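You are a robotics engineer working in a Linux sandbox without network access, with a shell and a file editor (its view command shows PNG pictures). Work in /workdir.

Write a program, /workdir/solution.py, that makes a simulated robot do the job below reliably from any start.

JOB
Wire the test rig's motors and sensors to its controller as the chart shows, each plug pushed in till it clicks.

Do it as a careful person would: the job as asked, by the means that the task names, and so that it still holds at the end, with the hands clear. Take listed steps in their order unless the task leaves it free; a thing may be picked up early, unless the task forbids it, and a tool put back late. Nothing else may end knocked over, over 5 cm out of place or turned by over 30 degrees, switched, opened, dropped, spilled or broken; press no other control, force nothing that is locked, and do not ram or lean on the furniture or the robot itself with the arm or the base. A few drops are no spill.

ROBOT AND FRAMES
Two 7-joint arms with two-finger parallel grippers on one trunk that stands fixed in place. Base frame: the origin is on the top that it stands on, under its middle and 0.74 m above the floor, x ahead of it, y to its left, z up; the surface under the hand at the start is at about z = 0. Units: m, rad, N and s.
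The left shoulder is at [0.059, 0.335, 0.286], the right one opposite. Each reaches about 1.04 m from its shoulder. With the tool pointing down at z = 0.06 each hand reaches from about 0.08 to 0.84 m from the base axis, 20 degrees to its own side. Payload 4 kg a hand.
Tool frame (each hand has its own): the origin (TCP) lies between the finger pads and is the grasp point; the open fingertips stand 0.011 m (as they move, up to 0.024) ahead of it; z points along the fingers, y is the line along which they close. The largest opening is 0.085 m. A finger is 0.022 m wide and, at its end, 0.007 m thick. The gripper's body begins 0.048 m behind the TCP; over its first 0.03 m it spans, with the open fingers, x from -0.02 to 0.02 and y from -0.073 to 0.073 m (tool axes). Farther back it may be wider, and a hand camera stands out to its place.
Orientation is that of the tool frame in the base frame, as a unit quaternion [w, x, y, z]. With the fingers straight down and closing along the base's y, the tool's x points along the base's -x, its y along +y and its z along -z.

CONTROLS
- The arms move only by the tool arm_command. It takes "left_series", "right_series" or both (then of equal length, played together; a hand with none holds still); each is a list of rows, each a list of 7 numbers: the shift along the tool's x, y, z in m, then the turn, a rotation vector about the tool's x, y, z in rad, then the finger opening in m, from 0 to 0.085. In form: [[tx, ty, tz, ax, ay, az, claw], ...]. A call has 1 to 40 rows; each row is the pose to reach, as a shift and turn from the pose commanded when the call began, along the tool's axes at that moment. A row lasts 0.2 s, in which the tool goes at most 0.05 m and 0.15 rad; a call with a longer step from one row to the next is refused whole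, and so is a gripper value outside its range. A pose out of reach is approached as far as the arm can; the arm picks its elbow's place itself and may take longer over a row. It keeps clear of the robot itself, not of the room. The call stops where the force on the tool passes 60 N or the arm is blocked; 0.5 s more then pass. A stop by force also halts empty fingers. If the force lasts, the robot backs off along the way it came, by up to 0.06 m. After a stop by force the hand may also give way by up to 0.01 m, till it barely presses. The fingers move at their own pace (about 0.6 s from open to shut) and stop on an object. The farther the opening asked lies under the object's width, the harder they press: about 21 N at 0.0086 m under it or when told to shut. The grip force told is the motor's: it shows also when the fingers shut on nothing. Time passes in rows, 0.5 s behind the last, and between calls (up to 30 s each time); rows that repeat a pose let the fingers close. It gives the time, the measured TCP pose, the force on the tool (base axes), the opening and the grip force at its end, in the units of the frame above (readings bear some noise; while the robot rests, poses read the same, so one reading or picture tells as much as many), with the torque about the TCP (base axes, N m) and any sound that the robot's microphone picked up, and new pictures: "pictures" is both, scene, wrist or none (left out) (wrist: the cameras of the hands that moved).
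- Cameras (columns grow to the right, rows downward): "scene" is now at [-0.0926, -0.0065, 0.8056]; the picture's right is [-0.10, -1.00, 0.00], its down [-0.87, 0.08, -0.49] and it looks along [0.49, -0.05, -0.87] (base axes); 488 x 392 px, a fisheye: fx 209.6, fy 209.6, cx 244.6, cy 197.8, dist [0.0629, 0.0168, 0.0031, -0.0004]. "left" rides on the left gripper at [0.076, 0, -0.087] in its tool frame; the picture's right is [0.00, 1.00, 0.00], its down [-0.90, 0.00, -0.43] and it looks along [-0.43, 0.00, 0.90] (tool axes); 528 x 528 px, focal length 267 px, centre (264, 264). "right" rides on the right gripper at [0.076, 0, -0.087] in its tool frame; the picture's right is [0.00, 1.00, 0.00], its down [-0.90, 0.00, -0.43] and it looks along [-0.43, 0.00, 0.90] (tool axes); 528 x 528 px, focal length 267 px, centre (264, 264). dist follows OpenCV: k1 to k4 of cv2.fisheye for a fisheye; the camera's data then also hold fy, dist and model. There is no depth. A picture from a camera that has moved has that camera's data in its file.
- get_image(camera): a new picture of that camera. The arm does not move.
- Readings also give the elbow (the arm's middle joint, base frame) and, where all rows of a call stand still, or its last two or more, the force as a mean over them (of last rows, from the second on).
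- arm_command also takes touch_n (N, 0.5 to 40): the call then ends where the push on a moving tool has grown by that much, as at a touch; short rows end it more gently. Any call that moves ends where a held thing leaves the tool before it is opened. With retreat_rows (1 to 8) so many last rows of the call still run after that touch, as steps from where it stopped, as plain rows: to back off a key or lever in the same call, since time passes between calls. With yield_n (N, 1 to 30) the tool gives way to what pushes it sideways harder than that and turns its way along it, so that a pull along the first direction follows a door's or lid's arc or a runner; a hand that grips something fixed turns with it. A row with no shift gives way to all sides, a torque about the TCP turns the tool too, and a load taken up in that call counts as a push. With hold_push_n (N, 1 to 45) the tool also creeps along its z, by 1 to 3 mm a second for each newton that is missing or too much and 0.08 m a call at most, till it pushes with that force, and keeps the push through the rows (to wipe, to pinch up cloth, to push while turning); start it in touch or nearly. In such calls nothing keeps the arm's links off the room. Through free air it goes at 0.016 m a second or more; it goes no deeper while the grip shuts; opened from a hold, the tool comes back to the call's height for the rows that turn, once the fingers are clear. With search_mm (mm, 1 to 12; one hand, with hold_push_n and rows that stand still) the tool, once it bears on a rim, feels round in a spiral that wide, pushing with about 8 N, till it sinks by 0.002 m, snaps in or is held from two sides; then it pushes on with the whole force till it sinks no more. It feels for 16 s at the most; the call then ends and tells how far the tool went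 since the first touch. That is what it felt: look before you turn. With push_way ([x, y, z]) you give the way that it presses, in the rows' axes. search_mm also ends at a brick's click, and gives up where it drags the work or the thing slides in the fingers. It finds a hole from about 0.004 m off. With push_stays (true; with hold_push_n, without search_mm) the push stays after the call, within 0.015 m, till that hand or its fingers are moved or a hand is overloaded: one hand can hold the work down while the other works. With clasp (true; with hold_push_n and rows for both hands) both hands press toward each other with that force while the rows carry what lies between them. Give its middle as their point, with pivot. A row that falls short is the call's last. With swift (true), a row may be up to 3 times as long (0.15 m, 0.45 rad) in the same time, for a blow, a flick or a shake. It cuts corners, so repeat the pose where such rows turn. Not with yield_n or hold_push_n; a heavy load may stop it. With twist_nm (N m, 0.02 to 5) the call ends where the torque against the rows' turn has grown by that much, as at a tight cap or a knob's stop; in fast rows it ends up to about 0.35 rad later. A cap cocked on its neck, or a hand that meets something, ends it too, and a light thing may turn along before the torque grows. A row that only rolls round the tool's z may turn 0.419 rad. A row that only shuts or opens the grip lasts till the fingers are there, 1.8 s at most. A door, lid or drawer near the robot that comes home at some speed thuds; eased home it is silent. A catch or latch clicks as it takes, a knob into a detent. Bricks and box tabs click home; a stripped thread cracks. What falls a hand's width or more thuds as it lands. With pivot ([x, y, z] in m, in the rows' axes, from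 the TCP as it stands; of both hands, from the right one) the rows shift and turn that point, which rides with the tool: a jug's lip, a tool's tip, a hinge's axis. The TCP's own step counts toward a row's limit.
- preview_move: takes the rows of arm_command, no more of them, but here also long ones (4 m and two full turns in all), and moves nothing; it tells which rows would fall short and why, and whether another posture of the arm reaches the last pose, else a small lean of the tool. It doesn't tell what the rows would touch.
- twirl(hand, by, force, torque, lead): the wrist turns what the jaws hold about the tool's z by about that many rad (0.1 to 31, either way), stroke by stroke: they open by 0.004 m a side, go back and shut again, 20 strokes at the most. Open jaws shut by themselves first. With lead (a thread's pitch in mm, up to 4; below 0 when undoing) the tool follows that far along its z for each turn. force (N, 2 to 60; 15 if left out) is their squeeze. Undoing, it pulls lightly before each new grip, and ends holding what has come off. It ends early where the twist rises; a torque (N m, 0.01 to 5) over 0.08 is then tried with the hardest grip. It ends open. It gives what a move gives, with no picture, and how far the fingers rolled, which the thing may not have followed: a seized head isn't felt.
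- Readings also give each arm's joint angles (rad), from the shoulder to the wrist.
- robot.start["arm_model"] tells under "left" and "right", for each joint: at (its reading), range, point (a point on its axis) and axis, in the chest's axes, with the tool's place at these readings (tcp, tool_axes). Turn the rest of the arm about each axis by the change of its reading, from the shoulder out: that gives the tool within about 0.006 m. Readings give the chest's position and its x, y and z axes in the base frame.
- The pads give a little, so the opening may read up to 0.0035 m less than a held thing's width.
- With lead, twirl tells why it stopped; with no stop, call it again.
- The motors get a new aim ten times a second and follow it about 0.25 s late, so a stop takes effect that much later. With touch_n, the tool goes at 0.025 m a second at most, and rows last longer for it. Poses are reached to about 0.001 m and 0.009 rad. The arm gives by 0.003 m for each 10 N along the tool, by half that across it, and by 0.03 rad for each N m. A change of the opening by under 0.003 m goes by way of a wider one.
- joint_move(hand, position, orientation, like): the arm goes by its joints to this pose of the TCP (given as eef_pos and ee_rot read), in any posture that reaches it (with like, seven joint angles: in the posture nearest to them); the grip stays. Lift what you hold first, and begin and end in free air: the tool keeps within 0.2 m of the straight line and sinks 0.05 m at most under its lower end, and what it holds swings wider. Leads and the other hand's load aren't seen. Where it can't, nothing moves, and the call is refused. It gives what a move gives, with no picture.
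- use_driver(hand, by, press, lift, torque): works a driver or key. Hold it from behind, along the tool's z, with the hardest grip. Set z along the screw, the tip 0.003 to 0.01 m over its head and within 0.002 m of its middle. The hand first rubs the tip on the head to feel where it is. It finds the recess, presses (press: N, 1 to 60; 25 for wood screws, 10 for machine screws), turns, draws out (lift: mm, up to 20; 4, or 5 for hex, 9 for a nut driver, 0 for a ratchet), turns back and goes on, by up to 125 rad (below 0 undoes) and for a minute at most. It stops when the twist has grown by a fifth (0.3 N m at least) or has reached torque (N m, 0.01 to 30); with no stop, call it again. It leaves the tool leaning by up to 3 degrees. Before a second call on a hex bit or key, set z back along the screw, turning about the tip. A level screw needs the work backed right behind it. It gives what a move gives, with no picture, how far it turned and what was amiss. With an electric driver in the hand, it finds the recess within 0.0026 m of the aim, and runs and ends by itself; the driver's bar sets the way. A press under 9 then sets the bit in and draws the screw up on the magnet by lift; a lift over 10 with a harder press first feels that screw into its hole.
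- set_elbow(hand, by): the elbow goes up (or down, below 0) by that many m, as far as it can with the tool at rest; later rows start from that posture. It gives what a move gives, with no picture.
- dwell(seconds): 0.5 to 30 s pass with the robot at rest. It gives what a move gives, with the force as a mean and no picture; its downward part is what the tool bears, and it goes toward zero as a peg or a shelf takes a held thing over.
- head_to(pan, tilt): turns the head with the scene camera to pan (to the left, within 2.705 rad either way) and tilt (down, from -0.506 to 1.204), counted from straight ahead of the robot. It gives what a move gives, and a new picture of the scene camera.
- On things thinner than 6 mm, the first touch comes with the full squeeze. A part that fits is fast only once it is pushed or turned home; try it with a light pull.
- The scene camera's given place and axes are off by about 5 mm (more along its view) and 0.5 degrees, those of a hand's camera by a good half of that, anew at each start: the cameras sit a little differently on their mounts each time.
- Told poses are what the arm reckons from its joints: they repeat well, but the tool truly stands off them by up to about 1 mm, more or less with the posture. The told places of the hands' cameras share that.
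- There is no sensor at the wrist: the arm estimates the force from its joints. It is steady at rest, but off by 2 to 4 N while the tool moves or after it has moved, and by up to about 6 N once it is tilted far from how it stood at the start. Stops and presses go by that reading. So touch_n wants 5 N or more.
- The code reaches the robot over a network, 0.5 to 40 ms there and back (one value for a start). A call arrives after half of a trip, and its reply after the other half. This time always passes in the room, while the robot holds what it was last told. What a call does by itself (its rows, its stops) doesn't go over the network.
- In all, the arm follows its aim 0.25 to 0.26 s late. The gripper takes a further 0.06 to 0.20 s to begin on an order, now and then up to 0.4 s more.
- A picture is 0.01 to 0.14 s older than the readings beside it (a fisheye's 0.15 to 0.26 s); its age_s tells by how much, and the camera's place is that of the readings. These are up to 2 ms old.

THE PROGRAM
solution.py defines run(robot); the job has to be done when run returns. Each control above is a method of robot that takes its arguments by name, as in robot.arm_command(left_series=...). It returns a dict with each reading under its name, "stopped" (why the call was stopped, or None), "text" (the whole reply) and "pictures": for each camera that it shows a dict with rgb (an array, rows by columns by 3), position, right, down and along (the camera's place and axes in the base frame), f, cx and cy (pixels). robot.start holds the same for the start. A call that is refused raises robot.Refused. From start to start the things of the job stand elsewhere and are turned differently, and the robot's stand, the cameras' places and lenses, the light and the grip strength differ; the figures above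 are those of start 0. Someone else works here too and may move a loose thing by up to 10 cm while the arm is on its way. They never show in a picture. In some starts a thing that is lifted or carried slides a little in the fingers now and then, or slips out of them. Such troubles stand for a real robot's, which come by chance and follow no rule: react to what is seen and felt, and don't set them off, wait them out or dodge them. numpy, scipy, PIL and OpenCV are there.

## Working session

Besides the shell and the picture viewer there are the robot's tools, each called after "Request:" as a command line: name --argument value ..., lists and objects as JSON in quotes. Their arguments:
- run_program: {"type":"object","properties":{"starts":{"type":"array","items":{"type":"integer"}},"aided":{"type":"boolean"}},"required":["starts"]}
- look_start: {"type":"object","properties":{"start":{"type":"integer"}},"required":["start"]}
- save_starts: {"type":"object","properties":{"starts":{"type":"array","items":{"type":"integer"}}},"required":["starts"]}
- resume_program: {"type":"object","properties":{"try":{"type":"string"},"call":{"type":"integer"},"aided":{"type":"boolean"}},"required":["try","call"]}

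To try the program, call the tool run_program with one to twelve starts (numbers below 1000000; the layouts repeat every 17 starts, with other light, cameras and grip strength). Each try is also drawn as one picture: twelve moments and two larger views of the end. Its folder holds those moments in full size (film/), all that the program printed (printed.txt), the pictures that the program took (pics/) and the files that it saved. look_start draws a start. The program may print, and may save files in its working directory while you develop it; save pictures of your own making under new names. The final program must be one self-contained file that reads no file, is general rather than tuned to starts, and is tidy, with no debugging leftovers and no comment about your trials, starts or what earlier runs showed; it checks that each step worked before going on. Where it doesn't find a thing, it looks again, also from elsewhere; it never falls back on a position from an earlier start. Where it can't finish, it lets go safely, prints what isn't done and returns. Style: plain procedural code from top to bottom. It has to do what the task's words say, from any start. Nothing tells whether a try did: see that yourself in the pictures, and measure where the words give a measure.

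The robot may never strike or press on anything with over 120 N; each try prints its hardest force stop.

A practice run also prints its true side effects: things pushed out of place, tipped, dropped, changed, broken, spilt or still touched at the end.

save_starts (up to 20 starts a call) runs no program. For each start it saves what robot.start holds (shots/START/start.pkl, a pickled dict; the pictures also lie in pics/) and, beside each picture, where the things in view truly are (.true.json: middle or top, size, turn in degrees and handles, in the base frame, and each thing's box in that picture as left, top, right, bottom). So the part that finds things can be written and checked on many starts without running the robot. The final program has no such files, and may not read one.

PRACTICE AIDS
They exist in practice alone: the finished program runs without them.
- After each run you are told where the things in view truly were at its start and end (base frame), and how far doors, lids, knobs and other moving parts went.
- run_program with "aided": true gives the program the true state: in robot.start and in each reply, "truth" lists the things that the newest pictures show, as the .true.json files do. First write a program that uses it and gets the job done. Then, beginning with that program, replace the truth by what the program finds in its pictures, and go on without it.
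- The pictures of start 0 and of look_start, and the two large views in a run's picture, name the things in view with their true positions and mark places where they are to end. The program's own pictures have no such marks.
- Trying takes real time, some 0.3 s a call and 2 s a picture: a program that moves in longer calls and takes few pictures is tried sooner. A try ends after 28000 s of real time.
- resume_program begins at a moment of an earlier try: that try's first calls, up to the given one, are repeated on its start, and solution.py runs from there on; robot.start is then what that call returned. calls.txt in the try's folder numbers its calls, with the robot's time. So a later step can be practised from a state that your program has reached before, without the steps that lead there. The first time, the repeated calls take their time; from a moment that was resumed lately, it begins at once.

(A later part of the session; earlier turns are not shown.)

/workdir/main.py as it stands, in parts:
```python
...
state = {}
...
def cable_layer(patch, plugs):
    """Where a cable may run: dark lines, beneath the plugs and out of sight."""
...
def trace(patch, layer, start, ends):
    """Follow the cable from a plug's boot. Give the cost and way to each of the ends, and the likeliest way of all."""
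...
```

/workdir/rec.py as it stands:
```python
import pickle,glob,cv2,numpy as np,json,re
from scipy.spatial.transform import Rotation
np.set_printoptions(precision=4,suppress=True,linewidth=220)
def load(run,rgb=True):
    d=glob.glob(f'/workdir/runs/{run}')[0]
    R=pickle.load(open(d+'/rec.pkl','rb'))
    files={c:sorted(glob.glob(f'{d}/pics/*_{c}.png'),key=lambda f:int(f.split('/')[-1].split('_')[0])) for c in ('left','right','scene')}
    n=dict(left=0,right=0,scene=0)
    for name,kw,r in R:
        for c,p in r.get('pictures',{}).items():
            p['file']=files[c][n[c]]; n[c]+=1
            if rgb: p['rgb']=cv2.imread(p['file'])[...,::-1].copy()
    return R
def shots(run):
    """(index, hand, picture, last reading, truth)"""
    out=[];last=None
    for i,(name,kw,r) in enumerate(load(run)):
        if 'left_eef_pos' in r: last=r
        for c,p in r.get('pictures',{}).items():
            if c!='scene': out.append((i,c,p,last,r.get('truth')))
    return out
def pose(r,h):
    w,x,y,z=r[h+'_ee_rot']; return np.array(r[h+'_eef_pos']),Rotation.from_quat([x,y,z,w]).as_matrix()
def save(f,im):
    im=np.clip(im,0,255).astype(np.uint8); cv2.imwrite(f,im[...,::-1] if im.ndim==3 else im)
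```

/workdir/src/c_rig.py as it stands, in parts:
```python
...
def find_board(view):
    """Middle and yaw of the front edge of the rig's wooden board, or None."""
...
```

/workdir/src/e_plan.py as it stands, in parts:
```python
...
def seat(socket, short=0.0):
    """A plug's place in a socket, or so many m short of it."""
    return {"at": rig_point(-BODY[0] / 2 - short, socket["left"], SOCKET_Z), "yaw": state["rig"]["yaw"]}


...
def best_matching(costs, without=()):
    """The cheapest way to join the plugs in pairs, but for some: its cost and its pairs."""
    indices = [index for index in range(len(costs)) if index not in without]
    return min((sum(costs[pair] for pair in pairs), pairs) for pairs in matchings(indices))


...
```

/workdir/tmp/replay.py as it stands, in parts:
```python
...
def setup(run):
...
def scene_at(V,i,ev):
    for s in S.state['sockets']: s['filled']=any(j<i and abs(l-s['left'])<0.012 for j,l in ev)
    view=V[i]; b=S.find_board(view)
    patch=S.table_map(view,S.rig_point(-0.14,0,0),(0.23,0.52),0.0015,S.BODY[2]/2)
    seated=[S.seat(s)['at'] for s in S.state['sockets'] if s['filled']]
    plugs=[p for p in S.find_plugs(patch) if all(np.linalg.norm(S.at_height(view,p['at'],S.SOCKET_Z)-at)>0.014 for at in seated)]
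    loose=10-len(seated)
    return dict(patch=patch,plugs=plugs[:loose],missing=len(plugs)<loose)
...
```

```bash
cd /workdir && cat src/a_motion.py; cat src/dev.py; cat tmp/replay.py; cat tmp/verify.py; ls runs | tr '\n' ' '
```

```text
"""Wire a test rig's motors and sensors to its controller as the chart behind it shows."""
import cv2
import numpy as np
from scipy.ndimage import map_coordinates, maximum_filter, median_filter
from scipy.optimize import linear_sum_assignment
from scipy.spatial.transform import Rotation

HANDS = ("left", "right")
SIDE = {"left": 1.0, "right": -1.0}
OTHER = {"left": "right", "right": "left"}
UP = np.array([0.0, 0.0, 1.0])

# The hand, in m.
OPEN = 0.085
TIP = 0.0245
WRIST = 0.3095
UPPER_ARM = 0.42
CAMERA = np.array([0.076, 0.0, -0.087])
EDGE_BIAS = np.array([0.0011, 0.0, 0.0019])
HAND_OUTLINE = np.array([[sx * x, sy * y, TIP - back] for sx in (-1, 1) for sy in (-1, 0, 1) for x, y, back in (
    (0.011, 0.019, 0.0), (0.011, 0.025, 0.01), (0.011, 0.032, 0.03), (0.018, 0.048, 0.042), (0.018, 0.054, 0.055),
    (0.018, 0.060, 0.07), (0.018, 0.067, 0.085), (0.04, 0.04, 0.10))]
    + [[x, y, -0.075] for x in (0.06, 0.08, 0.10) for y in (-0.03, 0.0, 0.03)])
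WRIST_OUTLINE = np.array([[0.045 * np.cos(a), 0.045 * np.sin(a), z] for a in np.arange(8) * np.pi / 4 for z in (-0.15, -0.33)])
RELEASE_GAP = 0.021
POST_RADIUS = 0.055
GRIPS = {"body": {"ahead": -0.004, "z": 0.0038, "opening": 0.023, "holds": (0.011, 0.0162)},
         "boot": {"ahead": -0.026, "z": 0.0035, "opening": 0.014, "holds": (0.002, 0.009)},
         "cable": {"ahead": 0.0, "z": 0.0006, "opening": 0.013, "holds": (0.0005, 0.0045)}}
PITCHES = (0.08, 0.0, 0.18, 0.3, 0.42)
ROLLS = (0.0, 0.1, -0.1, 0.22, -0.22, 0.33, -0.33, 0.42, -0.42)
TIPPING_ROLL = 0.95
CARRY_Z = 0.07
FREE_Z = 0.17
STAND_OFF = 0.036
DOUBTFUL = 0.003
TOUCH_SLACK = 0.0008

# The rig and its leads, in m.
RIG_LENGTH = 0.62
RIG_HEIGHT = 0.072
BOARD_HEIGHT = 0.025
SOCKET_Z = 0.036
BODY = np.array([0.024, 0.015, 0.013])
NOSE = 0.0125
NOSE_HEIGHT = 0.0072
BOOT = 0.010
BOOT_RADIUS = 0.004
CABLE = 0.403

# Odds against a cable's way: beyond the first it is as good as unseen, beyond the second there is none.
POOR_WAY = 8.0
NO_WAY = 12.0

state = {}


# ---------------------------------------------------------------- moving

def heading(yaw):
    return np.array([np.cos(yaw), np.sin(yaw), 0.0])


def leftward(yaw):
    return heading(yaw + np.pi / 2)


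def wrap(angle):
    return (angle + np.pi) % (2 * np.pi) - np.pi


def tool(yaw=0.0, pitch=0.0, roll=0.0):
    """Tool axes: fingers down, camera behind them as seen along yaw, tips swung ahead by pitch."""
    return Rotation.from_euler("ZYX", [yaw, -pitch, roll]).as_matrix() @ np.diag([-1.0, 1.0, -1.0])


def yaw_of(axes):
    return np.arctan2(-axes[1, 0], -axes[0, 0])


def pose(hand):
    w, x, y, z = state["last"][hand + "_ee_rot"]
    return np.array(state["last"][hand + "_eef_pos"], float), Rotation.from_quat([x, y, z, w]).as_matrix()


def gap(hand):
    return state["last"][hand + "_finger_gap"]


def force(hand):
    return np.array(state["last"][hand + "_ft_force"], float)


def row(hand, start, position, axes):
    shift = start[1].T @ (position - start[0])
    turn = Rotation.from_matrix(start[1].T @ axes).as_rotvec()
    return [float(v) for v in (*shift, *turn, state["grip"][hand])]


def heard(sound):
    return sound in str(state["last"].get("heard"))


def command(hand, rows, **options):
    """Play rows on one arm, listening for a plug that pops out of its socket."""
    state["last"] = state["robot"].arm_command(**{hand + "_series": rows}, **options)
    state["popped"] = state["popped"] or heard("pop")


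def move(hand, waypoints, step=0.04, grip=None, rest=0, **options):
    """Go through (position, axes) waypoints by step m a row. Tell whether nothing stopped the hand."""
    if grip is not None:
        state["grip"][hand] = grip
    path, (p0, r0) = [], pose(hand)
    for p1, r1 in waypoints:
        turn = Rotation.from_matrix(r0.T @ r1).as_rotvec()
        n = int(np.ceil(max(1, np.linalg.norm(p1 - p0) / step, np.linalg.norm(turn) / min(0.13, 5 * step))))
        for t in np.arange(1, n + 1) / n:
            path.append((p0 + t * (p1 - p0), r0 @ Rotation.from_rotvec(t * turn).as_matrix()))
        p0, r0 = np.asarray(p1, float), r1
    path += path[-1:] * rest
    for first in range(0, len(path), 40):
        start = pose(hand)
        if first and np.linalg.norm(start[0] - path[first - 1][0]) > 0.008:
            return False
        command(hand, [row(hand, start, p, r) for p, r in path[first:first + 40]], **options)
        if state["last"]["stopped"]:
            return False
    return np.linalg.norm(pose(hand)[0] - p0) < 0.008


def settle(hand, position, axes, tolerance=0.0006):
    """Work off what friction in the joints has left of a move."""
    for _ in range(3):
        p, r = pose(hand)
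        if np.linalg.norm(position - p) < tolerance and Rotation.from_matrix(r.T @ axes).magnitude() < 0.012:
            return
        move(hand, [(position, axes)], step=0.01)


def set_grip(hand, opening):
    move(hand, [pose(hand)], grip=opening)


def swing(hand, position, axes, like):
    x, y, z, w = Rotation.from_matrix(axes).as_quat()
    state["last"] = state["robot"].joint_move(hand=hand, position=[float(v) for v in position],
                                              orientation=[float(v) for v in (w, x, y, z)], like=like)


# ======================= development harness (not part of the final program)
import pickle as _pk, time as _tm, traceback as _tb, sys as _sys
_REC = []
_LOG = []
def _strip(r):
    o = {k: v for k, v in r.items() if k != 'pictures'}
    o['pictures'] = {c: {k: v for k, v in p.items() if k != 'rgb'} for c, p in (r.get('pictures') or {}).items()}
    return o
class _Proxy:
    def __init__(s, robot):
        s._r = robot; s.start = robot.start; s.Refused = robot.Refused
        _REC.append(('start', {}, _strip(robot.start)))
    def __getattr__(s, name):
        f = getattr(s._r, name)
        def call(**kw):
            try: r = f(**kw)
            except s._r.Refused as e:
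                _REC.append((name, kw, {'refused': str(e)})); _LOG.append('#%d REFUSED %s %s' % (len(_REC) - 1, name, e)); raise
            _REC.append((name, kw, _strip(r))); s.last_text = r['text'][-250:].replace('\n', ' ')
            std = ('stops so far', 'clock', 'left_', 'right_', 'chest', 'head pan', 'left joints allow', 'right joints allow', 'picture', 'truth')
            ex = [l for l in r['text'].split('\n') if l and not l.startswith(std)]
            if name not in ('get_image', 'preview_move') and (ex or r.get('stopped')): _LOG.append('#%d %s stopped=%s | %s' % (len(_REC) - 1, name, r.get('stopped'), ' | '.join(ex)[:300]))
            return r
        return call
def _fmt(v):
    if isinstance(v, np.ndarray): return np.array2string(v, precision=4, suppress_small=True, max_line_width=400).replace('\n', '') if v.size < 10 else 'arr%s' % (v.shape,)
    if isinstance(v, (float, np.floating)): return '%.4f' % v
    if isinstance(v, dict): return 'pic' if 'rgb' in v else '{' + ' '.join('%s:%s' % (k, _fmt(x)) for k, x in v.items()) + '}'
    if isinstance(v, (list, tuple)): return '[' + ', '.join(_fmt(x) for x in v[:12]) + ']'
    return str(v)
def log(*a):
    _LOG.append('#%d t%.0f ' % (len(_REC) - 1, state.get('last', {}).get('clock', 0)) + ' '.join(_fmt(x) for x in a))
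def _watch(name):
    f = globals()[name]
    def g(*a, **k):
        r = f(*a, **k); log(name, _fmt(list(a))[:160], '->', _fmt(r)[:700]); return r
    globals()[name] = g
for _n in globals().get('_WATCH', ()):
    if _n in globals(): _watch(_n)
_run = run
def run(robot):
    t0 = _tm.time()
    try:
        _p = _Proxy(robot); _run(_p)
        if state['pairs']: view_from(rig_point(-0.13, 0, 0.35), tool()); clear_hands()
    except Exception:
        _LOG.append(_tb.format_exc()); print(_tb.format_exc()[-600:])
    log('real time', _tm.time() - t0, 'cpu', _tm.process_time())
    _pk.dump(_REC, open('rec.pkl', 'wb')); open('log.txt', 'w').write('\n'.join(_LOG) + '\n')
# replay.py RUN [from to]: run the planner on a run's overviews (no preview)
from rp import *
import time
def setup(run):
    V=views(run); keys=sorted(V); log=open(f'/workdir/runs/{run}/log.txt').read()
    first=int(re.search(r'#(\d+) t\d+ PLAN',log).group(1))
    ov=V.overviews()
    S.state['rig']=S.find_board(V[[i for i in ov if i<first][-1]])
    cl=[i for i in keys if i<first and abs(V.pose(i)[0][2]-0.13)<0.01][-3:]
    ch=[i for i in keys if i<cl[0]][-1]
    S.state['sockets']=[dict(s,filled=False,known=[]) for s in S.read_sockets([V[i] for i in cl])]
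    S.state['pairs']=S.pair_up(S.state['sockets'],S.read_chart(V[ch]))
    ev=[]
    for l in log.split('\n'):
        m=re.match(r'#(\d+) t\d+ PLAN.* socket (\S+)',l)
        if m: cur=float(m.group(2))
        m=re.match(r'#(\d+) t\d+ END True',l)
        if m: ev.append((int(m.group(1)),cur))
    return V,[i for i in ov if i>cl[-1]],ev
def scene_at(V,i,ev):
    for s in S.state['sockets']: s['filled']=any(j<i and abs(l-s['left'])<0.012 for j,l in ev)
    view=V[i]; b=S.find_board(view)
    patch=S.table_map(view,S.rig_point(-0.14,0,0),(0.23,0.52),0.0015,S.BODY[2]/2)
    seated=[S.seat(s)['at'] for s in S.state['sockets'] if s['filled']]
    plugs=[p for p in S.find_plugs(patch) if all(np.linalg.norm(S.at_height(view,p['at'],S.SOCKET_Z)-at)>0.014 for at in seated)]
    loose=10-len(seated)
    return dict(patch=patch,plugs=plugs[:loose],missing=len(plugs)<loose)
if __name__=='__main__':
    run=sys.argv[1]; a=int(sys.argv[2]) if len(sys.argv)>2 else 0; b=int(sys.argv[3]) if len(sys.argv)>3 else 9999
    V,ov,ev=setup(run); S.would_reach=lambda *a:True; S.park=lambda h:None; S.log=lambda *a:print('   ',' '.join(S._fmt(x) for x in a))
    for i in ov:
        if not a<=i<=b: continue
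        t=time.time(); sc=scene_at(V,i,ev); ts=S.list_tasks(sc); t1=time.time(); p=S.choose_plan(sc,ts)
        if p is None: print(i,'NO PLAN'); continue
        (p['anchor'] or p['socket'])['known']=p['known']
        print(i,p['action'],p['hand'],S._fmt(p['held']),p['pitch'],p['roll'],'s %.3f c %.2f'%(p['socket']['left'],p['cost']),p['certain'],S._fmt(p.get('spot')),'t %.1f %.1f'%(t1-t,time.time()-t1))
# verify.py RUNPREFIX: wiring from the truth of the last overview of aided runs
import sys,glob,os; sys.path.insert(0,'/workdir')
from rec import *
N={.265:'ARM',.185:'WHL',.066:'A',.033:'B',0:'1',-.033:'2',-.066:'3',-.135:'TCH',-.2:'COL',-.265:'RNG'}
GOOD={frozenset(p) for p in (('ARM','B'),('WHL','A'),('RNG','1'),('TCH','2'),('COL','3'))}
for pre in sys.argv[1:]:
  for d in sorted(glob.glob(f'/workdir/runs/{pre}_start*')):
    run=os.path.basename(d); R=load(run,False)
    T=[r['truth'] for n,kw,r in R if n=='get_image' and r.get('truth')][-1]
    rig=[t for t in T if t['name']=='test rig'][0]; yaw=np.radians(rig['yaw']+90); leads=[]; depth=[]
    for t in T:
        if t['name']=='black lead': leads.append([])
        if t['name']=='lead plug':
            v=np.array(t['centre'])-rig['centre']; a=v[0]*np.cos(yaw)+v[1]*np.sin(yaw); l=-v[0]*np.sin(yaw)+v[1]*np.cos(yaw)
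            leads[-1].append(N[min(N,key=lambda k:abs(k-l))] if t['centre'][2]>0.03 else 'loose'); depth.append((l,a))
    depth=np.array(depth); res=depth[:,1]-np.polyval(np.polyfit(*depth.T,1),depth[:,0])
    print(run,'OK ' if {frozenset(l) for l in leads}==GOOD else 'BAD '+str(leads),'depth %.1f'%(depth[:,1].mean()*1000),'res %.1f..%.1f'%(res.min()*1000,res.max()*1000))
002_start0 003_start0 004_start0 005_start14 005_start2 005_start4 005_start7 006_start0 006_start1 006_start10 006_start12 006_start15 006_start3 006_start5 006_start7 007_start0 007_start1 007_start10 007_start12 008_start0 009_start0 009_start1 009_start10 009_start12 010_start0 010_start1 010_start10 010_start11 010_start2 010_start4 010_start7 010_start9 011_start0 011_start1 011_start10 011_start11 011_start2 011_start4 011_start7 011_start9 012_start10 012_start12 012_start13 012_start14 012_start15 012_start16 012_start3 012_start4 012_start5 012_start6 012_start8 014_start10 014_start15 014_start4 015_start0 015_start10 015_start11 015_start12 015_start14 015_start15 015_start2 015_start4 015_start7 015_start8 016_start18 016_start20 016_start21 016_start22 016_start23 016_start24 016_start26 016_start27 016_start29 016_start30 016_start32 016_start33 017_start26 017_start33 018_start26 018_start34 019_start35 019_start37 019_start38 019_start39 019_start40 019_start41 019_start42 019_start44 019_start46 019_start47 019_start48 019_start49 020_start43 020_start46 020_start51 020_start53 020_start54 020_start55 020_start60 020_start62 020_start63 020_start64 020_start65 020_start67 021_start68 021_start71 021_start72 021_start75 021_start76 021_start78 021_start81 021_start82 021_start84 021_start85 021_start88 021_start89 022_start20 022_start41 022_start68 022_start71 022_start81 022_start84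 023_start101 023_start102 023_start90 023_start91 023_start92 023_start93 023_start94 023_start95 023_start96 023_start97 023_start98 023_start99 024_start103 024_start104 024_start105 024_start106 024_start108 024_start109 024_start112 024_start114 024_start115 024_start116 024_start117 024_start94 025_start106 025_start112 025_start118 025_start120 025_start124 025_start127 025_start129 025_start131 026_start129 026_start130 026_start132 026_start133 026_start135 026_start136 026_start138 026_start139 026_start141 026_start144 026_start145 026_start146 
```

```bash
cd /workdir && python3 tmp/lg.py 026_start139 40 330 | grep -E "totals|PLAN|END|close look|carry" | cut -c1-230; cat tmp/rp.py
```

```text
#309 insert right [.407 -.371] -.62 p .08 r . s -.135 c 2.46 T | *blocked* | carry stopped [.403 -.367 .03] .015 [-.3 3.2 -1.30] | *blocked* | *blocked* | HOOKED [.401 -.36 .067] [-3.3 1.20 -0.] stopped in row 1 (right hand): the 
# helpers: rebuild views of a run (lazily)
import sys; sys.path.insert(0,'/workdir')
from rec import *
import rec
import solution as S
class Views:
    def __init__(s,run):
        s.R=load(run,False); log=open(f'/workdir/runs/{run}/log.txt').read()
        m=re.findall(r'find_mount .*-> \[(.*)\]',log)
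        mounts=dict(zip(S.HANDS,[np.array(x.split(),float) for x in m]))
        chest=np.array(s.R[0][2]['chest position'],float); s.at={}; last=None
        S.state.clear(); S.state.update(robot=s,mount=mounts,grip={h:S.OPEN for h in S.HANDS},shoulder={h:chest+[0.06,0.333*S.SIDE[h],0] for h in S.HANDS},sockets=[],pairs=[],failures=[],doubts=0,stuck=0,popped=False,hands=list(S.HANDS),rolled_way=1)
        for i,(n,kw,r) in enumerate(s.R):
            if 'left_eef_pos' in r: last=r
            if n=='get_image' and kw['camera']!='scene': s.at[i]=(kw['camera'],last)
    def __iter__(s): return iter(sorted(s.at))
    def pose(s,i): return pose(s.at[i][1],s.at[i][0])
    def overviews(s): return [i for i in s if s.pose(i)[0][2]>0.3 and s.pose(i)[0][0]<0.33 and abs(s.pose(i)[1][2,2])>0.98]
    def get_image(s,camera): return s.r
    def __getitem__(s,i):
        h,last=s.at[i]; r=s.R[i][2]; p=dict(r['pictures'][h]); p['rgb']=cv2.imread(p['file'])[...,::-1].copy()
        s.r={'pictures':{h:p}}; S.state['last']=last; v=S.look(h); v.update(hand=h,truth=r.get('truth'),last=last); return v
views=Views
```

```bash
cd /workdir && grep -l "pop" runs/0{1,2}*/log.txt | tr '\n' ' '; grep -h -B3 -A2 "pop" runs/02*/log.txt | cut -c1-260 | head -40; for r in runs/02[0-6]_start*; do n=$(grep -c "PLAN.* False" $r/log.txt); [ $n -gt 0 ] && echo -n "$(basename $r):$n "; done
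```

```text
runs/012_start6/log.txt runs/016_start30/log.txt runs/019_start37/log.txt runs/020_start54/log.txt runs/021_start71/log.txt runs/021_start89/log.txt runs/022_start81/log.txt #152 t306 hold fit -0.2000 0.0000 3.9988
#157 arm_command stopped=stopped in row 6 (left hand): the force on the tool changed by as much as was asked; the commanded pose now lies on the row's line, as far along as the tool got | stopped in row 6 (left hand): the force on the tool changed by as much a
#157 t312 entry False 11.8788 [-0.6 -2.7  1.3]
#158 arm_command stopped=stopped in row 3 (left hand): it sank and bears again, or is held from two sides; the commanded pose is now the measured one | the left tool went since the first touch: [0.0057, -0.0025, 0.0003] | heard: pop | stopped in row 3 (left ha
#158 t321 search 1.9273
#159 t322 press 0.0060 1.9273 1.6260 False
--
#308 t536 mouth [0. 4.]
#308 t536 hold fit -0.2000 0.0000 4.2061
#311 t540 entry True 10.8539 [-6.6 -5.9  2. ]
#312 arm_command stopped=None | the left tool went since the first touch: [0.0001, 0.0036, -0.0009] | heard: pop
#312 t557 search 11.0129
#312 t557 second push
--
#387 t712 PLAN shift left {at:[0.2775 0.0979 0.002 ] yaw:0.2449 by:cable} p 0.0000 r 0.0000 socket -0.0011 cost 2.4915 True {at:[ 0.2743 -0.0021  0.0065] yaw:0.0984}
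#389 t715 close look {at:[0.2774 0.0984 0.002 ] yaw:0.1849 by:cable} 0.5580
#392 t720 gap 0.0031 tips -0.0001
#393 arm_command stopped=stopped in row 10 (left hand): the force on the tool changed by as much as was asked; the commanded pose now lies on the row's line, as far along as the tool got | heard: pop | stopped in row 10 (left hand): the force on the tool chang
#393 t724 carry stopped [0.2307 0.054  0.0434] 0.0017 [0.8 1.4 1.2]
#408 t747 empty -0.0011 False -0.0025 0.0001
--
#334 t583 PLAN shift left {at:[ 0.2616 -0.0882  0.0065] yaw:-1.2831 sure:0.9811} p 0.0800 r 0.0000 socket 0.0324 cost 1.0412 True {at:[ 0.2916 -0.0432  0.0065] yaw:-1.4326}
#336 t588 close look {at:[ 0.2604 -0.0878  0.0065] yaw:-1.2831 sure:0.9833} 0.4000
#341 t600 gap 0.0158 tips 0.0051
#343 arm_command stopped=None | heard: pop
#356 t626 empty 0.0324 False 0.0010 -0.0009
#356 t626 empty 0.0324 False 0.0000 0.0001
020_start51:6 021_start68:1 021_start71:6 021_start72:1 021_start81:5 021_start84:6 021_start85:2 021_start89:2 023_start90:1 025_start106:1 026_start139:12 026_start141:1 026_start144:2 026_start146:1 
```

```bash
cd /workdir && grep -E "totals|PLAN|END|close look|carry st|survey" runs/026_start139/log.txt | awk -F'[# ]' '$2>40 && $2<330' | sed -e 's/sure:[0-9.]*//; s/0\.0065//g; s/00 / /g' | cut -c1-200
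```

```text
#45 t87 survey 10 of 10
#46 t87 PLAN insert left {at:[ 0.3169 -0.0515  ] yaw:-1.6608 } p 0.08 r 0.10 socket -0.2005 cost -0.3416 True None
#48 t96 close look {at:[ 0.3167 -0.0523  ] yaw:-1.6458 } 0.3304
#62 t118 END True
#68 t128 survey 9 of 9
#68 t128 totals [ 1.2669 21.3276] 0.7794 1.0772
#70 t135 PLAN shift right {at:[ 0.2902 -0.0941  0.002 ] yaw:1.7074 by:cable turn:0.0000} p 0.00 r 0.00 socket -0.0671 cost 2.2554 False {at:[0.3035 0.1058 ] yaw:1.4056}
#72 t140 close look {at:[ 0.2922 -0.0938  0.002 ] yaw:1.7074 by:cable turn:0.0000} 3.7946
#75 t145 survey 9 of 9
#75 t145 totals [ 1.4885 21.2581] 0.8156 1.0772
#76 t145 PLAN shift right {at:[ 0.2829 -0.0155  0.002 ] yaw:1.5774 by:cable turn:0.0000} p 0.00 r 0.00 socket -0.0671 cost 2.1360 False {at:[0.29   0.0467 ] yaw:1.3734}
#78 t152 close look {at:[ 0.2854 -0.0155  0.002 ] yaw:1.6374 by:cable turn:0.0000} 2.7902
#81 t157 survey 9 of 9
#81 t157 totals [ 1.8067 21.3978] 0.8410 1.0772
#82 t157 PLAN shift right {at:[0.2832 0.0054 0.002 ] yaw:1.5299 by:cable turn:0.0000} p 0.00 r 0.00 socket -0.0671 cost 2.5250 False {at:[0.305  0.152  ] yaw:1.2490}
#84 t164 close look {at:[0.2827 0.0054 0.002 ] yaw:1.5299 by:cable turn:0.0000} 0.3348
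#95 t185 survey 9 of 9
#95 t185 totals [ 0.2682 21.3322] 0.7842 1.0772
#96 t185 PLAN shift right {at:[0.3089 0.1511 ] yaw:1.3594 } p 0.08 r 0.00 socket -0.0671 cost 3.2391 False {at:[0.3239 0.0611 ] yaw:0.7369}
#98 t192 close look {at:[0.3081 0.1523 ] yaw:1.3444 } 1.0000
#101 t196 survey 9 of 9
#101 t196 totals [ 0.1061 21.4266] 0.8339 1.0772
#102 t196 PLAN shift right {at:[0.3083 0.1511 ] yaw:1.3594  by:boot} p 0.08 r 0.00 socket -0.0671 cost 3.7034 False {at:[0.3233 0.0611 ] yaw:0.7335}
#104 t205 close look {at:[0.3083 0.1521 ] yaw:1.3444  by:boot} 1.2679
#119 t224 survey 9 of 9
#119 t224 totals [ 0.2893 21.4857] 0.6870 1.0772
#120 t224 PLAN shift right {at:[0.3084 0.151  ] yaw:1.3444 } p 0.08 r 0.00 socket -0.0671 cost 4.0314 False {at:[0.3234 0.061  ] yaw:0.7473}
#122 t232 close look {at:[0.3087 0.1529 ] yaw:1.3294 } 1.0000
#128 t241 survey 9 of 9
#128 t241 totals [ 0.1991 21.453 ] 0.7423 1.0772
#129 t241 PLAN shift right {at:[0.3093 0.1522 ] yaw:1.2981  by:boot} p 0.08 r 0.00 socket -0.0671 cost 4.5570 False {at:[0.3243 0.0622 ] yaw:0.7302}
#131 t252 close look {at:[0.3084 0.153  ] yaw:1.2531  by:boot} 1.4000
#139 t262 survey 9 of 9
#139 t262 totals [ 0.0238 21.3957] 0.7422 1.0772
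#140 t262 PLAN shift right {at:[0.309  0.1519 ] yaw:1.2531 } p 0.08 r 0.00 socket -0.0671 cost 4.8123 False {at:[0.309  0.0619 ] yaw:0.8356}
#142 t272 close look {at:[0.3087 0.1529 ] yaw:1.2681 } 1.0268
#148 t280 survey 9 of 9
#148 t280 totals [ 0.2044 21.3442] 0.8131 1.0772
#149 t280 PLAN shift right {at:[0.3105 0.1516 ] yaw:1.2831  by:boot} p 0.08 r 0.00 socket -0.0671 cost 5.3458 False {at:[0.3255 0.0616 ] yaw:0.7167}
#151 t290 close look {at:[0.3083 0.1529 ] yaw:1.2681  by:boot} 1.4000
#159 t301 survey 9 of 9
#159 t301 totals [ 0.1471 21.5094] 0.7088 1.0772
#160 t301 PLAN shift right {at:[0.2611 0.0353 0.002 ] yaw:1.1292 by:cable turn:0.0000} p 0.00 r 0.00 socket -0.0671 cost 3.9180 False {at:[0.2949 0.0172 ] yaw:1.4601}
#162 t309 close look {at:[0.2588 0.0363 0.002 ] yaw:1.0692 by:cable turn:0.0000} 2.3438
#171 t325 survey 9 of 9
#171 t325 totals [ 0.3969 21.4999] 0.7117 1.0772
#172 t325 PLAN shift right {at:[0.3096 0.1519 ] yaw:1.2681 } p 0.08 r 0.00 socket -0.0671 cost 5.6377 False {at:[0.3246 0.0619 ] yaw:0.7304}
#174 t331 close look {at:[0.3084 0.1536 ] yaw:1.2381 } 1.0179
#191 t351 survey 9 of 9
#191 t351 totals [ 0.2442 21.3744] 0.7745 1.0772
#192 t351 PLAN shift right {at:[ 0.2423 -0.0209  0.002 ] yaw:1.3024 by:cable turn:0.0000} p 0.00 r 0.00 socket -0.0671 cost 5.8206 False {at:[0.2944 0.0175 ] yaw:1.4601}
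#194 t358 close look {at:[ 0.2447 -0.0215  0.002 ] yaw:1.5424 by:cable turn:0.0000} 1.3393
#205 t383 survey 9 of 9
#205 t383 totals [ 0.2408 20.3552] 2.7593 0.0000
#207 t392 PLAN shift left {at:[ 0.2168 -0.1912  0.002 ] yaw:1.3996 by:cable turn:3.1416} p 0.00 r 0.00 socket -0.0671 cost 2.0482 True {at:[ 0.2974 -0.0482  ] yaw:1.5708}
#209 t396 close look {at:[ 0.2153 -0.1909  0.002 ] yaw:1.3996 by:cable turn:3.1416} 0.2000
#221 t421 survey 9 of 9
#221 t421 totals [ 6.2369 20.3904] 2.8027 0.0000
#223 t430 PLAN shift right {at:[ 0.2689 -0.0401  ] yaw:1.6008  by:boot} p 0.08 r 0.00 socket -0.0671 cost 0.8314 True {at:[ 0.2989 -0.0851  ] yaw:1.1393}
#225 t436 close look {at:[ 0.2674 -0.0371  ] yaw:1.6458  by:boot} 0.2946
#237 t464 survey 9 of 9
#237 t464 totals [ 1.88   22.7047] 3.1405 0.0000
#239 t470 PLAN insert left {at:[ 0.3199 -0.068   ] yaw:0.7704 } p 0.08 r 0.00 socket -0.0671 cost 0.00 True None
#241 t475 close look {at:[ 0.3201 -0.067   ] yaw:0.7704 } 0.3649
#255 t494 END True
#261 t503 survey 8 of 8
#263 t515 PLAN insert right {at:[0.2754 0.2713 ] yaw:1.5558 } p 0.08 r 0.00 socket 0.1846 cost 1.7760 True None
#265 t520 close look {at:[0.2766 0.2721 ] yaw:1.5258 } 0.0000
#278 t540 END True
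#284 t550 survey 7 of 7
#284 t550 totals [15.6087 15.6087] 0.8136 -0.0000
#286 t559 PLAN insert left {at:[ 0.2336 -0.166   ] yaw:-1.6308 } p 0.08 r 0.00 socket 0.0656 cost 0.2054 True None
#288 t564 close look {at:[ 0.2327 -0.1661  ] yaw:-1.6758 } 0.5524
#301 t589 END True
#307 t598 survey 6 of 6
#309 t609 PLAN insert right {at:[ 0.4067 -0.3708  ] yaw:-0.6190 } p 0.08 r 0.00 socket -0.1352 cost 2.4560 True None
#311 t613 close look {at:[ 0.4067 -0.3714  ] yaw:-0.6190 } 0.0000
#319 t621 carry stopped [ 0.4033 -0.3666  0.0303] 0.0151 [-0.3  3.2 -1.3]
#329 t637 survey 6 of 6
```

```bash
cd /workdir && cat tmp/pics.py | head -20; python3 tmp/pics.py 026_start139 1.7 2 45:40,120,500,400 68:40,120,500,400 95:40,120,500,400 205:40,120,500,400 237:40,120,500,400 261:40,120,500,400
```

```text
# pics.py RUN scale cols i[:x0,y0,x1,y1] ... : pictures by record index (upright)
import sys; sys.path.insert(0,'/workdir')
from rec import *
run=sys.argv[1]; sc=float(sys.argv[2]); cols=int(sys.argv[3]); R=load(run,False); ims=[]
have=[i for i,(n,kw,r) in enumerate(R) if any(c!='scene' for c in r.get('pictures',{}))]
for a in sys.argv[4:]:
    i,*box=a.split(':'); i=min(have,key=lambda j:abs(j-int(i)))
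    p=[p for c,p in R[i][2]['pictures'].items() if c!='scene'][0]
    im=cv2.imread(p['file'])[::-1,::-1]
    if box: x0,y0,x1,y1=map(int,box[0].split(',')); im=im[y0:y1,x0:x1]
    im=cv2.resize(np.ascontiguousarray(im),None,fx=sc,fy=sc,interpolation=cv2.INTER_CUBIC)
    im=(255*(im/255.)**0.8).astype(np.uint8)
    cv2.putText(im,'#%d'%i,(3,14),0,0.5,(0,0,255),1); ims.append(im)
H=max(i.shape[0] for i in ims); W=max(i.shape[1] for i in ims)
ims=[cv2.copyMakeBorder(i,0,H-i.shape[0],0,W-i.shape[1],0) for i in ims]
while len(ims)%cols: ims.append(ims[0]*0)
cv2.imwrite('/workdir/tmp/g.png',np.vstack([np.hstack(ims[i:i+cols]) for i in range(0,len(ims),cols)]))
```

View /workdir/tmp/g.png

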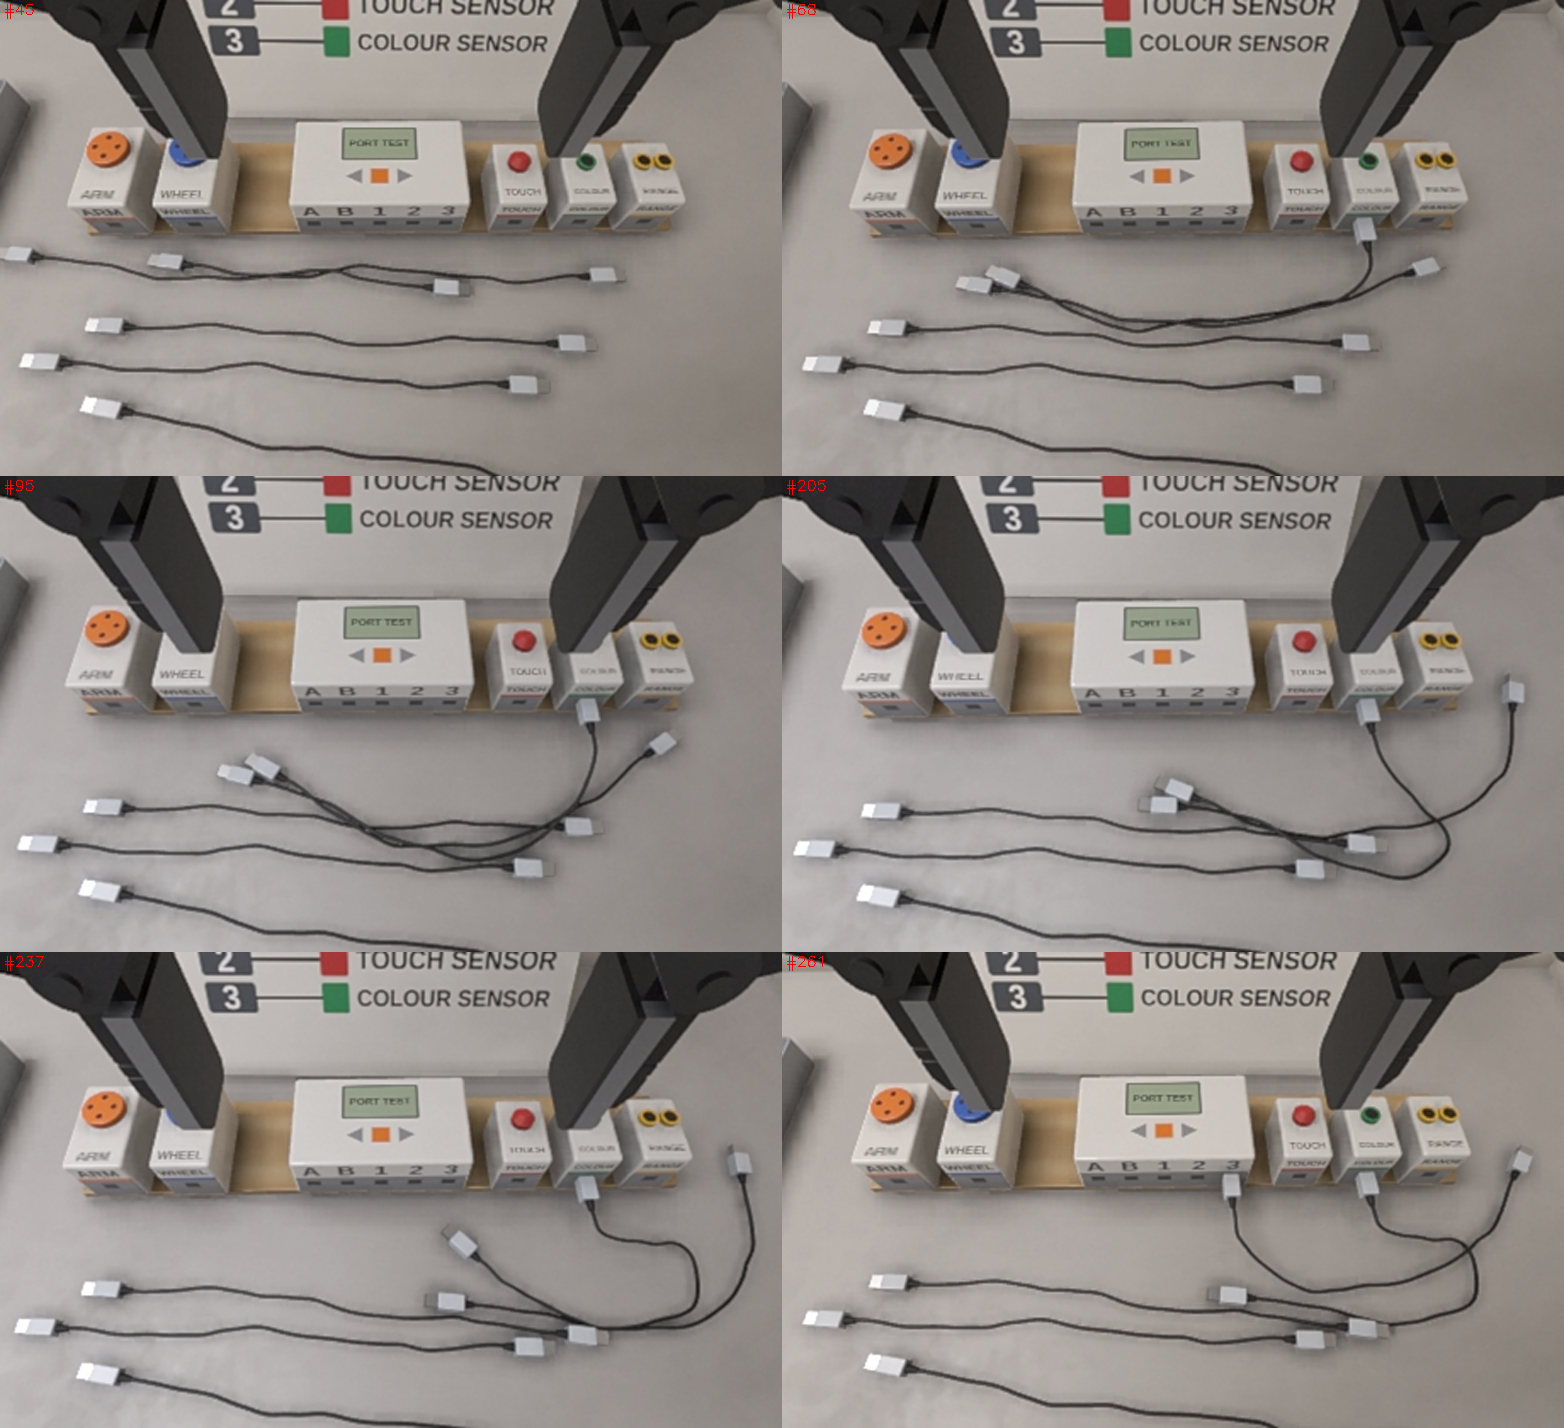

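```bash
cd /workdir/tmp && cat > vf.py <<'EOF'
# vf.py RUN... : odds against a just finished lead being right
from replay import *
def odds(scene, pair):
    plugs, patch = scene["plugs"], scene["patch"]
    layer = S.cable_layer(patch, plugs)
    costs = np.array([[min(c, S.POOR_WAY) for c, _ in S.trace(patch, layer, p, plugs)[0]] for p in plugs]); costs = (costs + costs.T) / 2
    ends = [S.seat(s) for s in pair]
    a, b = ([min(c, S.POOR_WAY) for c, _ in S.trace(patch, layer, x, plugs + [y])[0]] for x, y in (ends, ends[::-1]))
    joined = (a[-1] + b[-1]) / 2 + S.best_matching(costs)[0]
    apart = min(a[j] + b[k] + S.best_matching(costs, [j, k])[0] for j in range(len(plugs)) for k in range(len(plugs)) if j != k)
    return joined - apart, a[-1], b[-1], min(a[:-1]), min(b[:-1])
for run in sys.argv[1:]:
    try:
        V, ov, ev = setup(run); S.log = lambda *a: None
    except Exception as e:
        print(run, 'ERR', e); continue
    seen = []
    for n, (j, l) in enumerate(ev):
        seen.append(l)
        pair = [p for p in S.state['pairs'] if any(abs(s['left'] - l) < 0.012 for s in p)]
        if not pair or not all(any(abs(s['left'] - x) < 0.012 for x in seen) for s in pair[0]): continue
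        nxt = ev[n + 1][0] if n + 1 < len(ev) else 0
        for i in [i for i in ov if j < i < nxt][:1]:
            b = S.find_board(V[i])
            if b and np.linalg.norm((b['middle'] - S.state['rig']['middle'])[:2]) > 0.01: S.state['rig'] = b
            sc = scene_at(V, i, ev)
            if len(sc['plugs']) >= 2: print(run, i, len(sc['plugs']), sc['missing'], ' '.join('%.1f' % x for x in odds(sc, pair[0])), flush=True)
EOF
time python3 vf.py 026_start139 026_start141
L=$(ls ../runs | grep -E "^02[0-6]"); A=$(echo "$L" | awk 'NR%2'); B=$(echo "$L" | awk 'NR%2==0')
(OMP_NUM_THREADS=1 nohup python3 vf.py $A > vf_a.txt 2>&1 &) ; (OMP_NUM_THREADS=1 nohup python3 vf.py $B > vf_b.txt 2>&1 &); sleep 1; cat ../src/c_rig.py | grep -n "^def " ; sed -n '/^def track_rig/,/^def /p' ../src/c_rig.py
```

```text
026_start139 261 8 False 11.4 8.0 8.0 3.4 0.9
026_start139 307 6 False -1.6 1.5 1.5 1.8 1.9
026_start139 394 4 False -12.9 2.6 2.2 8.0 8.0
026_start139 442 2 False -8.4 1.0 1.2 8.0 2.0
026_start141 106 8 False -8.9 2.0 2.0 8.0 3.4
026_start141 154 6 False -5.0 2.0 2.3 3.8 3.8
026_start141 199 4 False -13.8 1.7 1.6 8.0 8.0
026_start141 260 2 False -13.9 1.4 1.5 8.0 8.0
4:def rig_point(ahead, left, z):
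10:def rig_coordinates(points):
16:def track_rig(socket, mouth):
25:def hidden_by_rig(view, points):
33:def find_board(view):
61:def face_patch(view, left, half, low, high, cell=0.0005):
68:def box_mean(image, width, height, right=0, down=0):
72:def socket_response(colours):
82:def see_sockets(view):
94:def glyph(ink):
107:def hue_of(colour, white):
113:def read_sockets(views):
138:def oblongs(mask):
145:def chart_rows(swatches, inked, bridge):
160:def read_chart(view):
181:def pair_up(sockets, chart):
def track_rig(socket, mouth):
    """Correct the rig's place by where one of its sockets was seen."""
    ahead, left, _ = rig_coordinates(mouth)
    lever = socket["left"] / (RIG_LENGTH / 2)
    shift = ahead / (1 + lever ** 2)
    state["rig"] = {"middle": rig_point(shift, left - socket["left"], 0),
                    "yaw": state["rig"]["yaw"] - shift * lever / (RIG_LENGTH / 2)}


def hidden_by_rig(view, points):
real	0m30.593s
user	0m31.680s
sys	0m1.644s
```

```bash
cd /workdir/tmp && sleep 420; cat vf_a.txt vf_b.txt | wc -l; cat vf_a.txt vf_b.txt | sort -k5 -n -r | head -24; pgrep -f vf.py
```

```text
203
021_start71 338 6 False 6.4 8.0 8.0 1.6 8.0
020_start54 176 6 False 4.5 8.0 8.0 1.5 8.0
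024_start103 93 8 False 1.2 8.0 1.9 1.6 1.7
023_start101 121 6 False 0.5 2.2 2.1 1.5 0.9
021_start81 174 4 False 0.4 1.8 1.8 0.7 1.3
025_start106 174 6 False 0.3 2.4 2.5 0.8 1.4
022_start81 195 4 False 0.3 1.6 1.7 0.6 1.3
020_start64 168 4 False 0.2 1.8 1.6 0.8 1.4
020_start65 145 6 False 0.1 2.4 2.7 1.9 1.5
024_start106 ERR 'NoneType' object has no attribute 'group'
024_start103 191 4 False -0.0 1.5 1.5 0.8 1.1
023_start98 176 4 False 0.0 1.7 1.6 0.8 1.4
023_start94 128 6 False 0.0 2.5 2.7 0.8 1.6
021_start89 180 6 False 0.0 2.5 2.7 0.8 2.2
020_start63 170 6 False 0.0 1.8 2.0 0.6 1.7
020_start43 132 6 False -0.0 2.0 2.1 0.8 1.7
023_start93 138 6 False -0.2 2.0 2.3 0.9 2.0
022_start20 267 6 False -0.2 8.0 8.0 0.6 5.9
021_start72 198 6 False -0.2 2.1 2.2 0.6 1.4
024_start114 120 6 False -0.4 2.0 2.1 1.3 2.0
021_start82 139 6 False -0.4 2.4 2.5 1.8 1.9
020_start60 121 6 False -0.4 2.0 2.2 1.1 1.3
024_start117 90 8 False -0.5 1.7 1.5 1.0 1.6
023_start92 140 6 False -0.6 1.8 1.9 1.2 1.7
13420
13422
```

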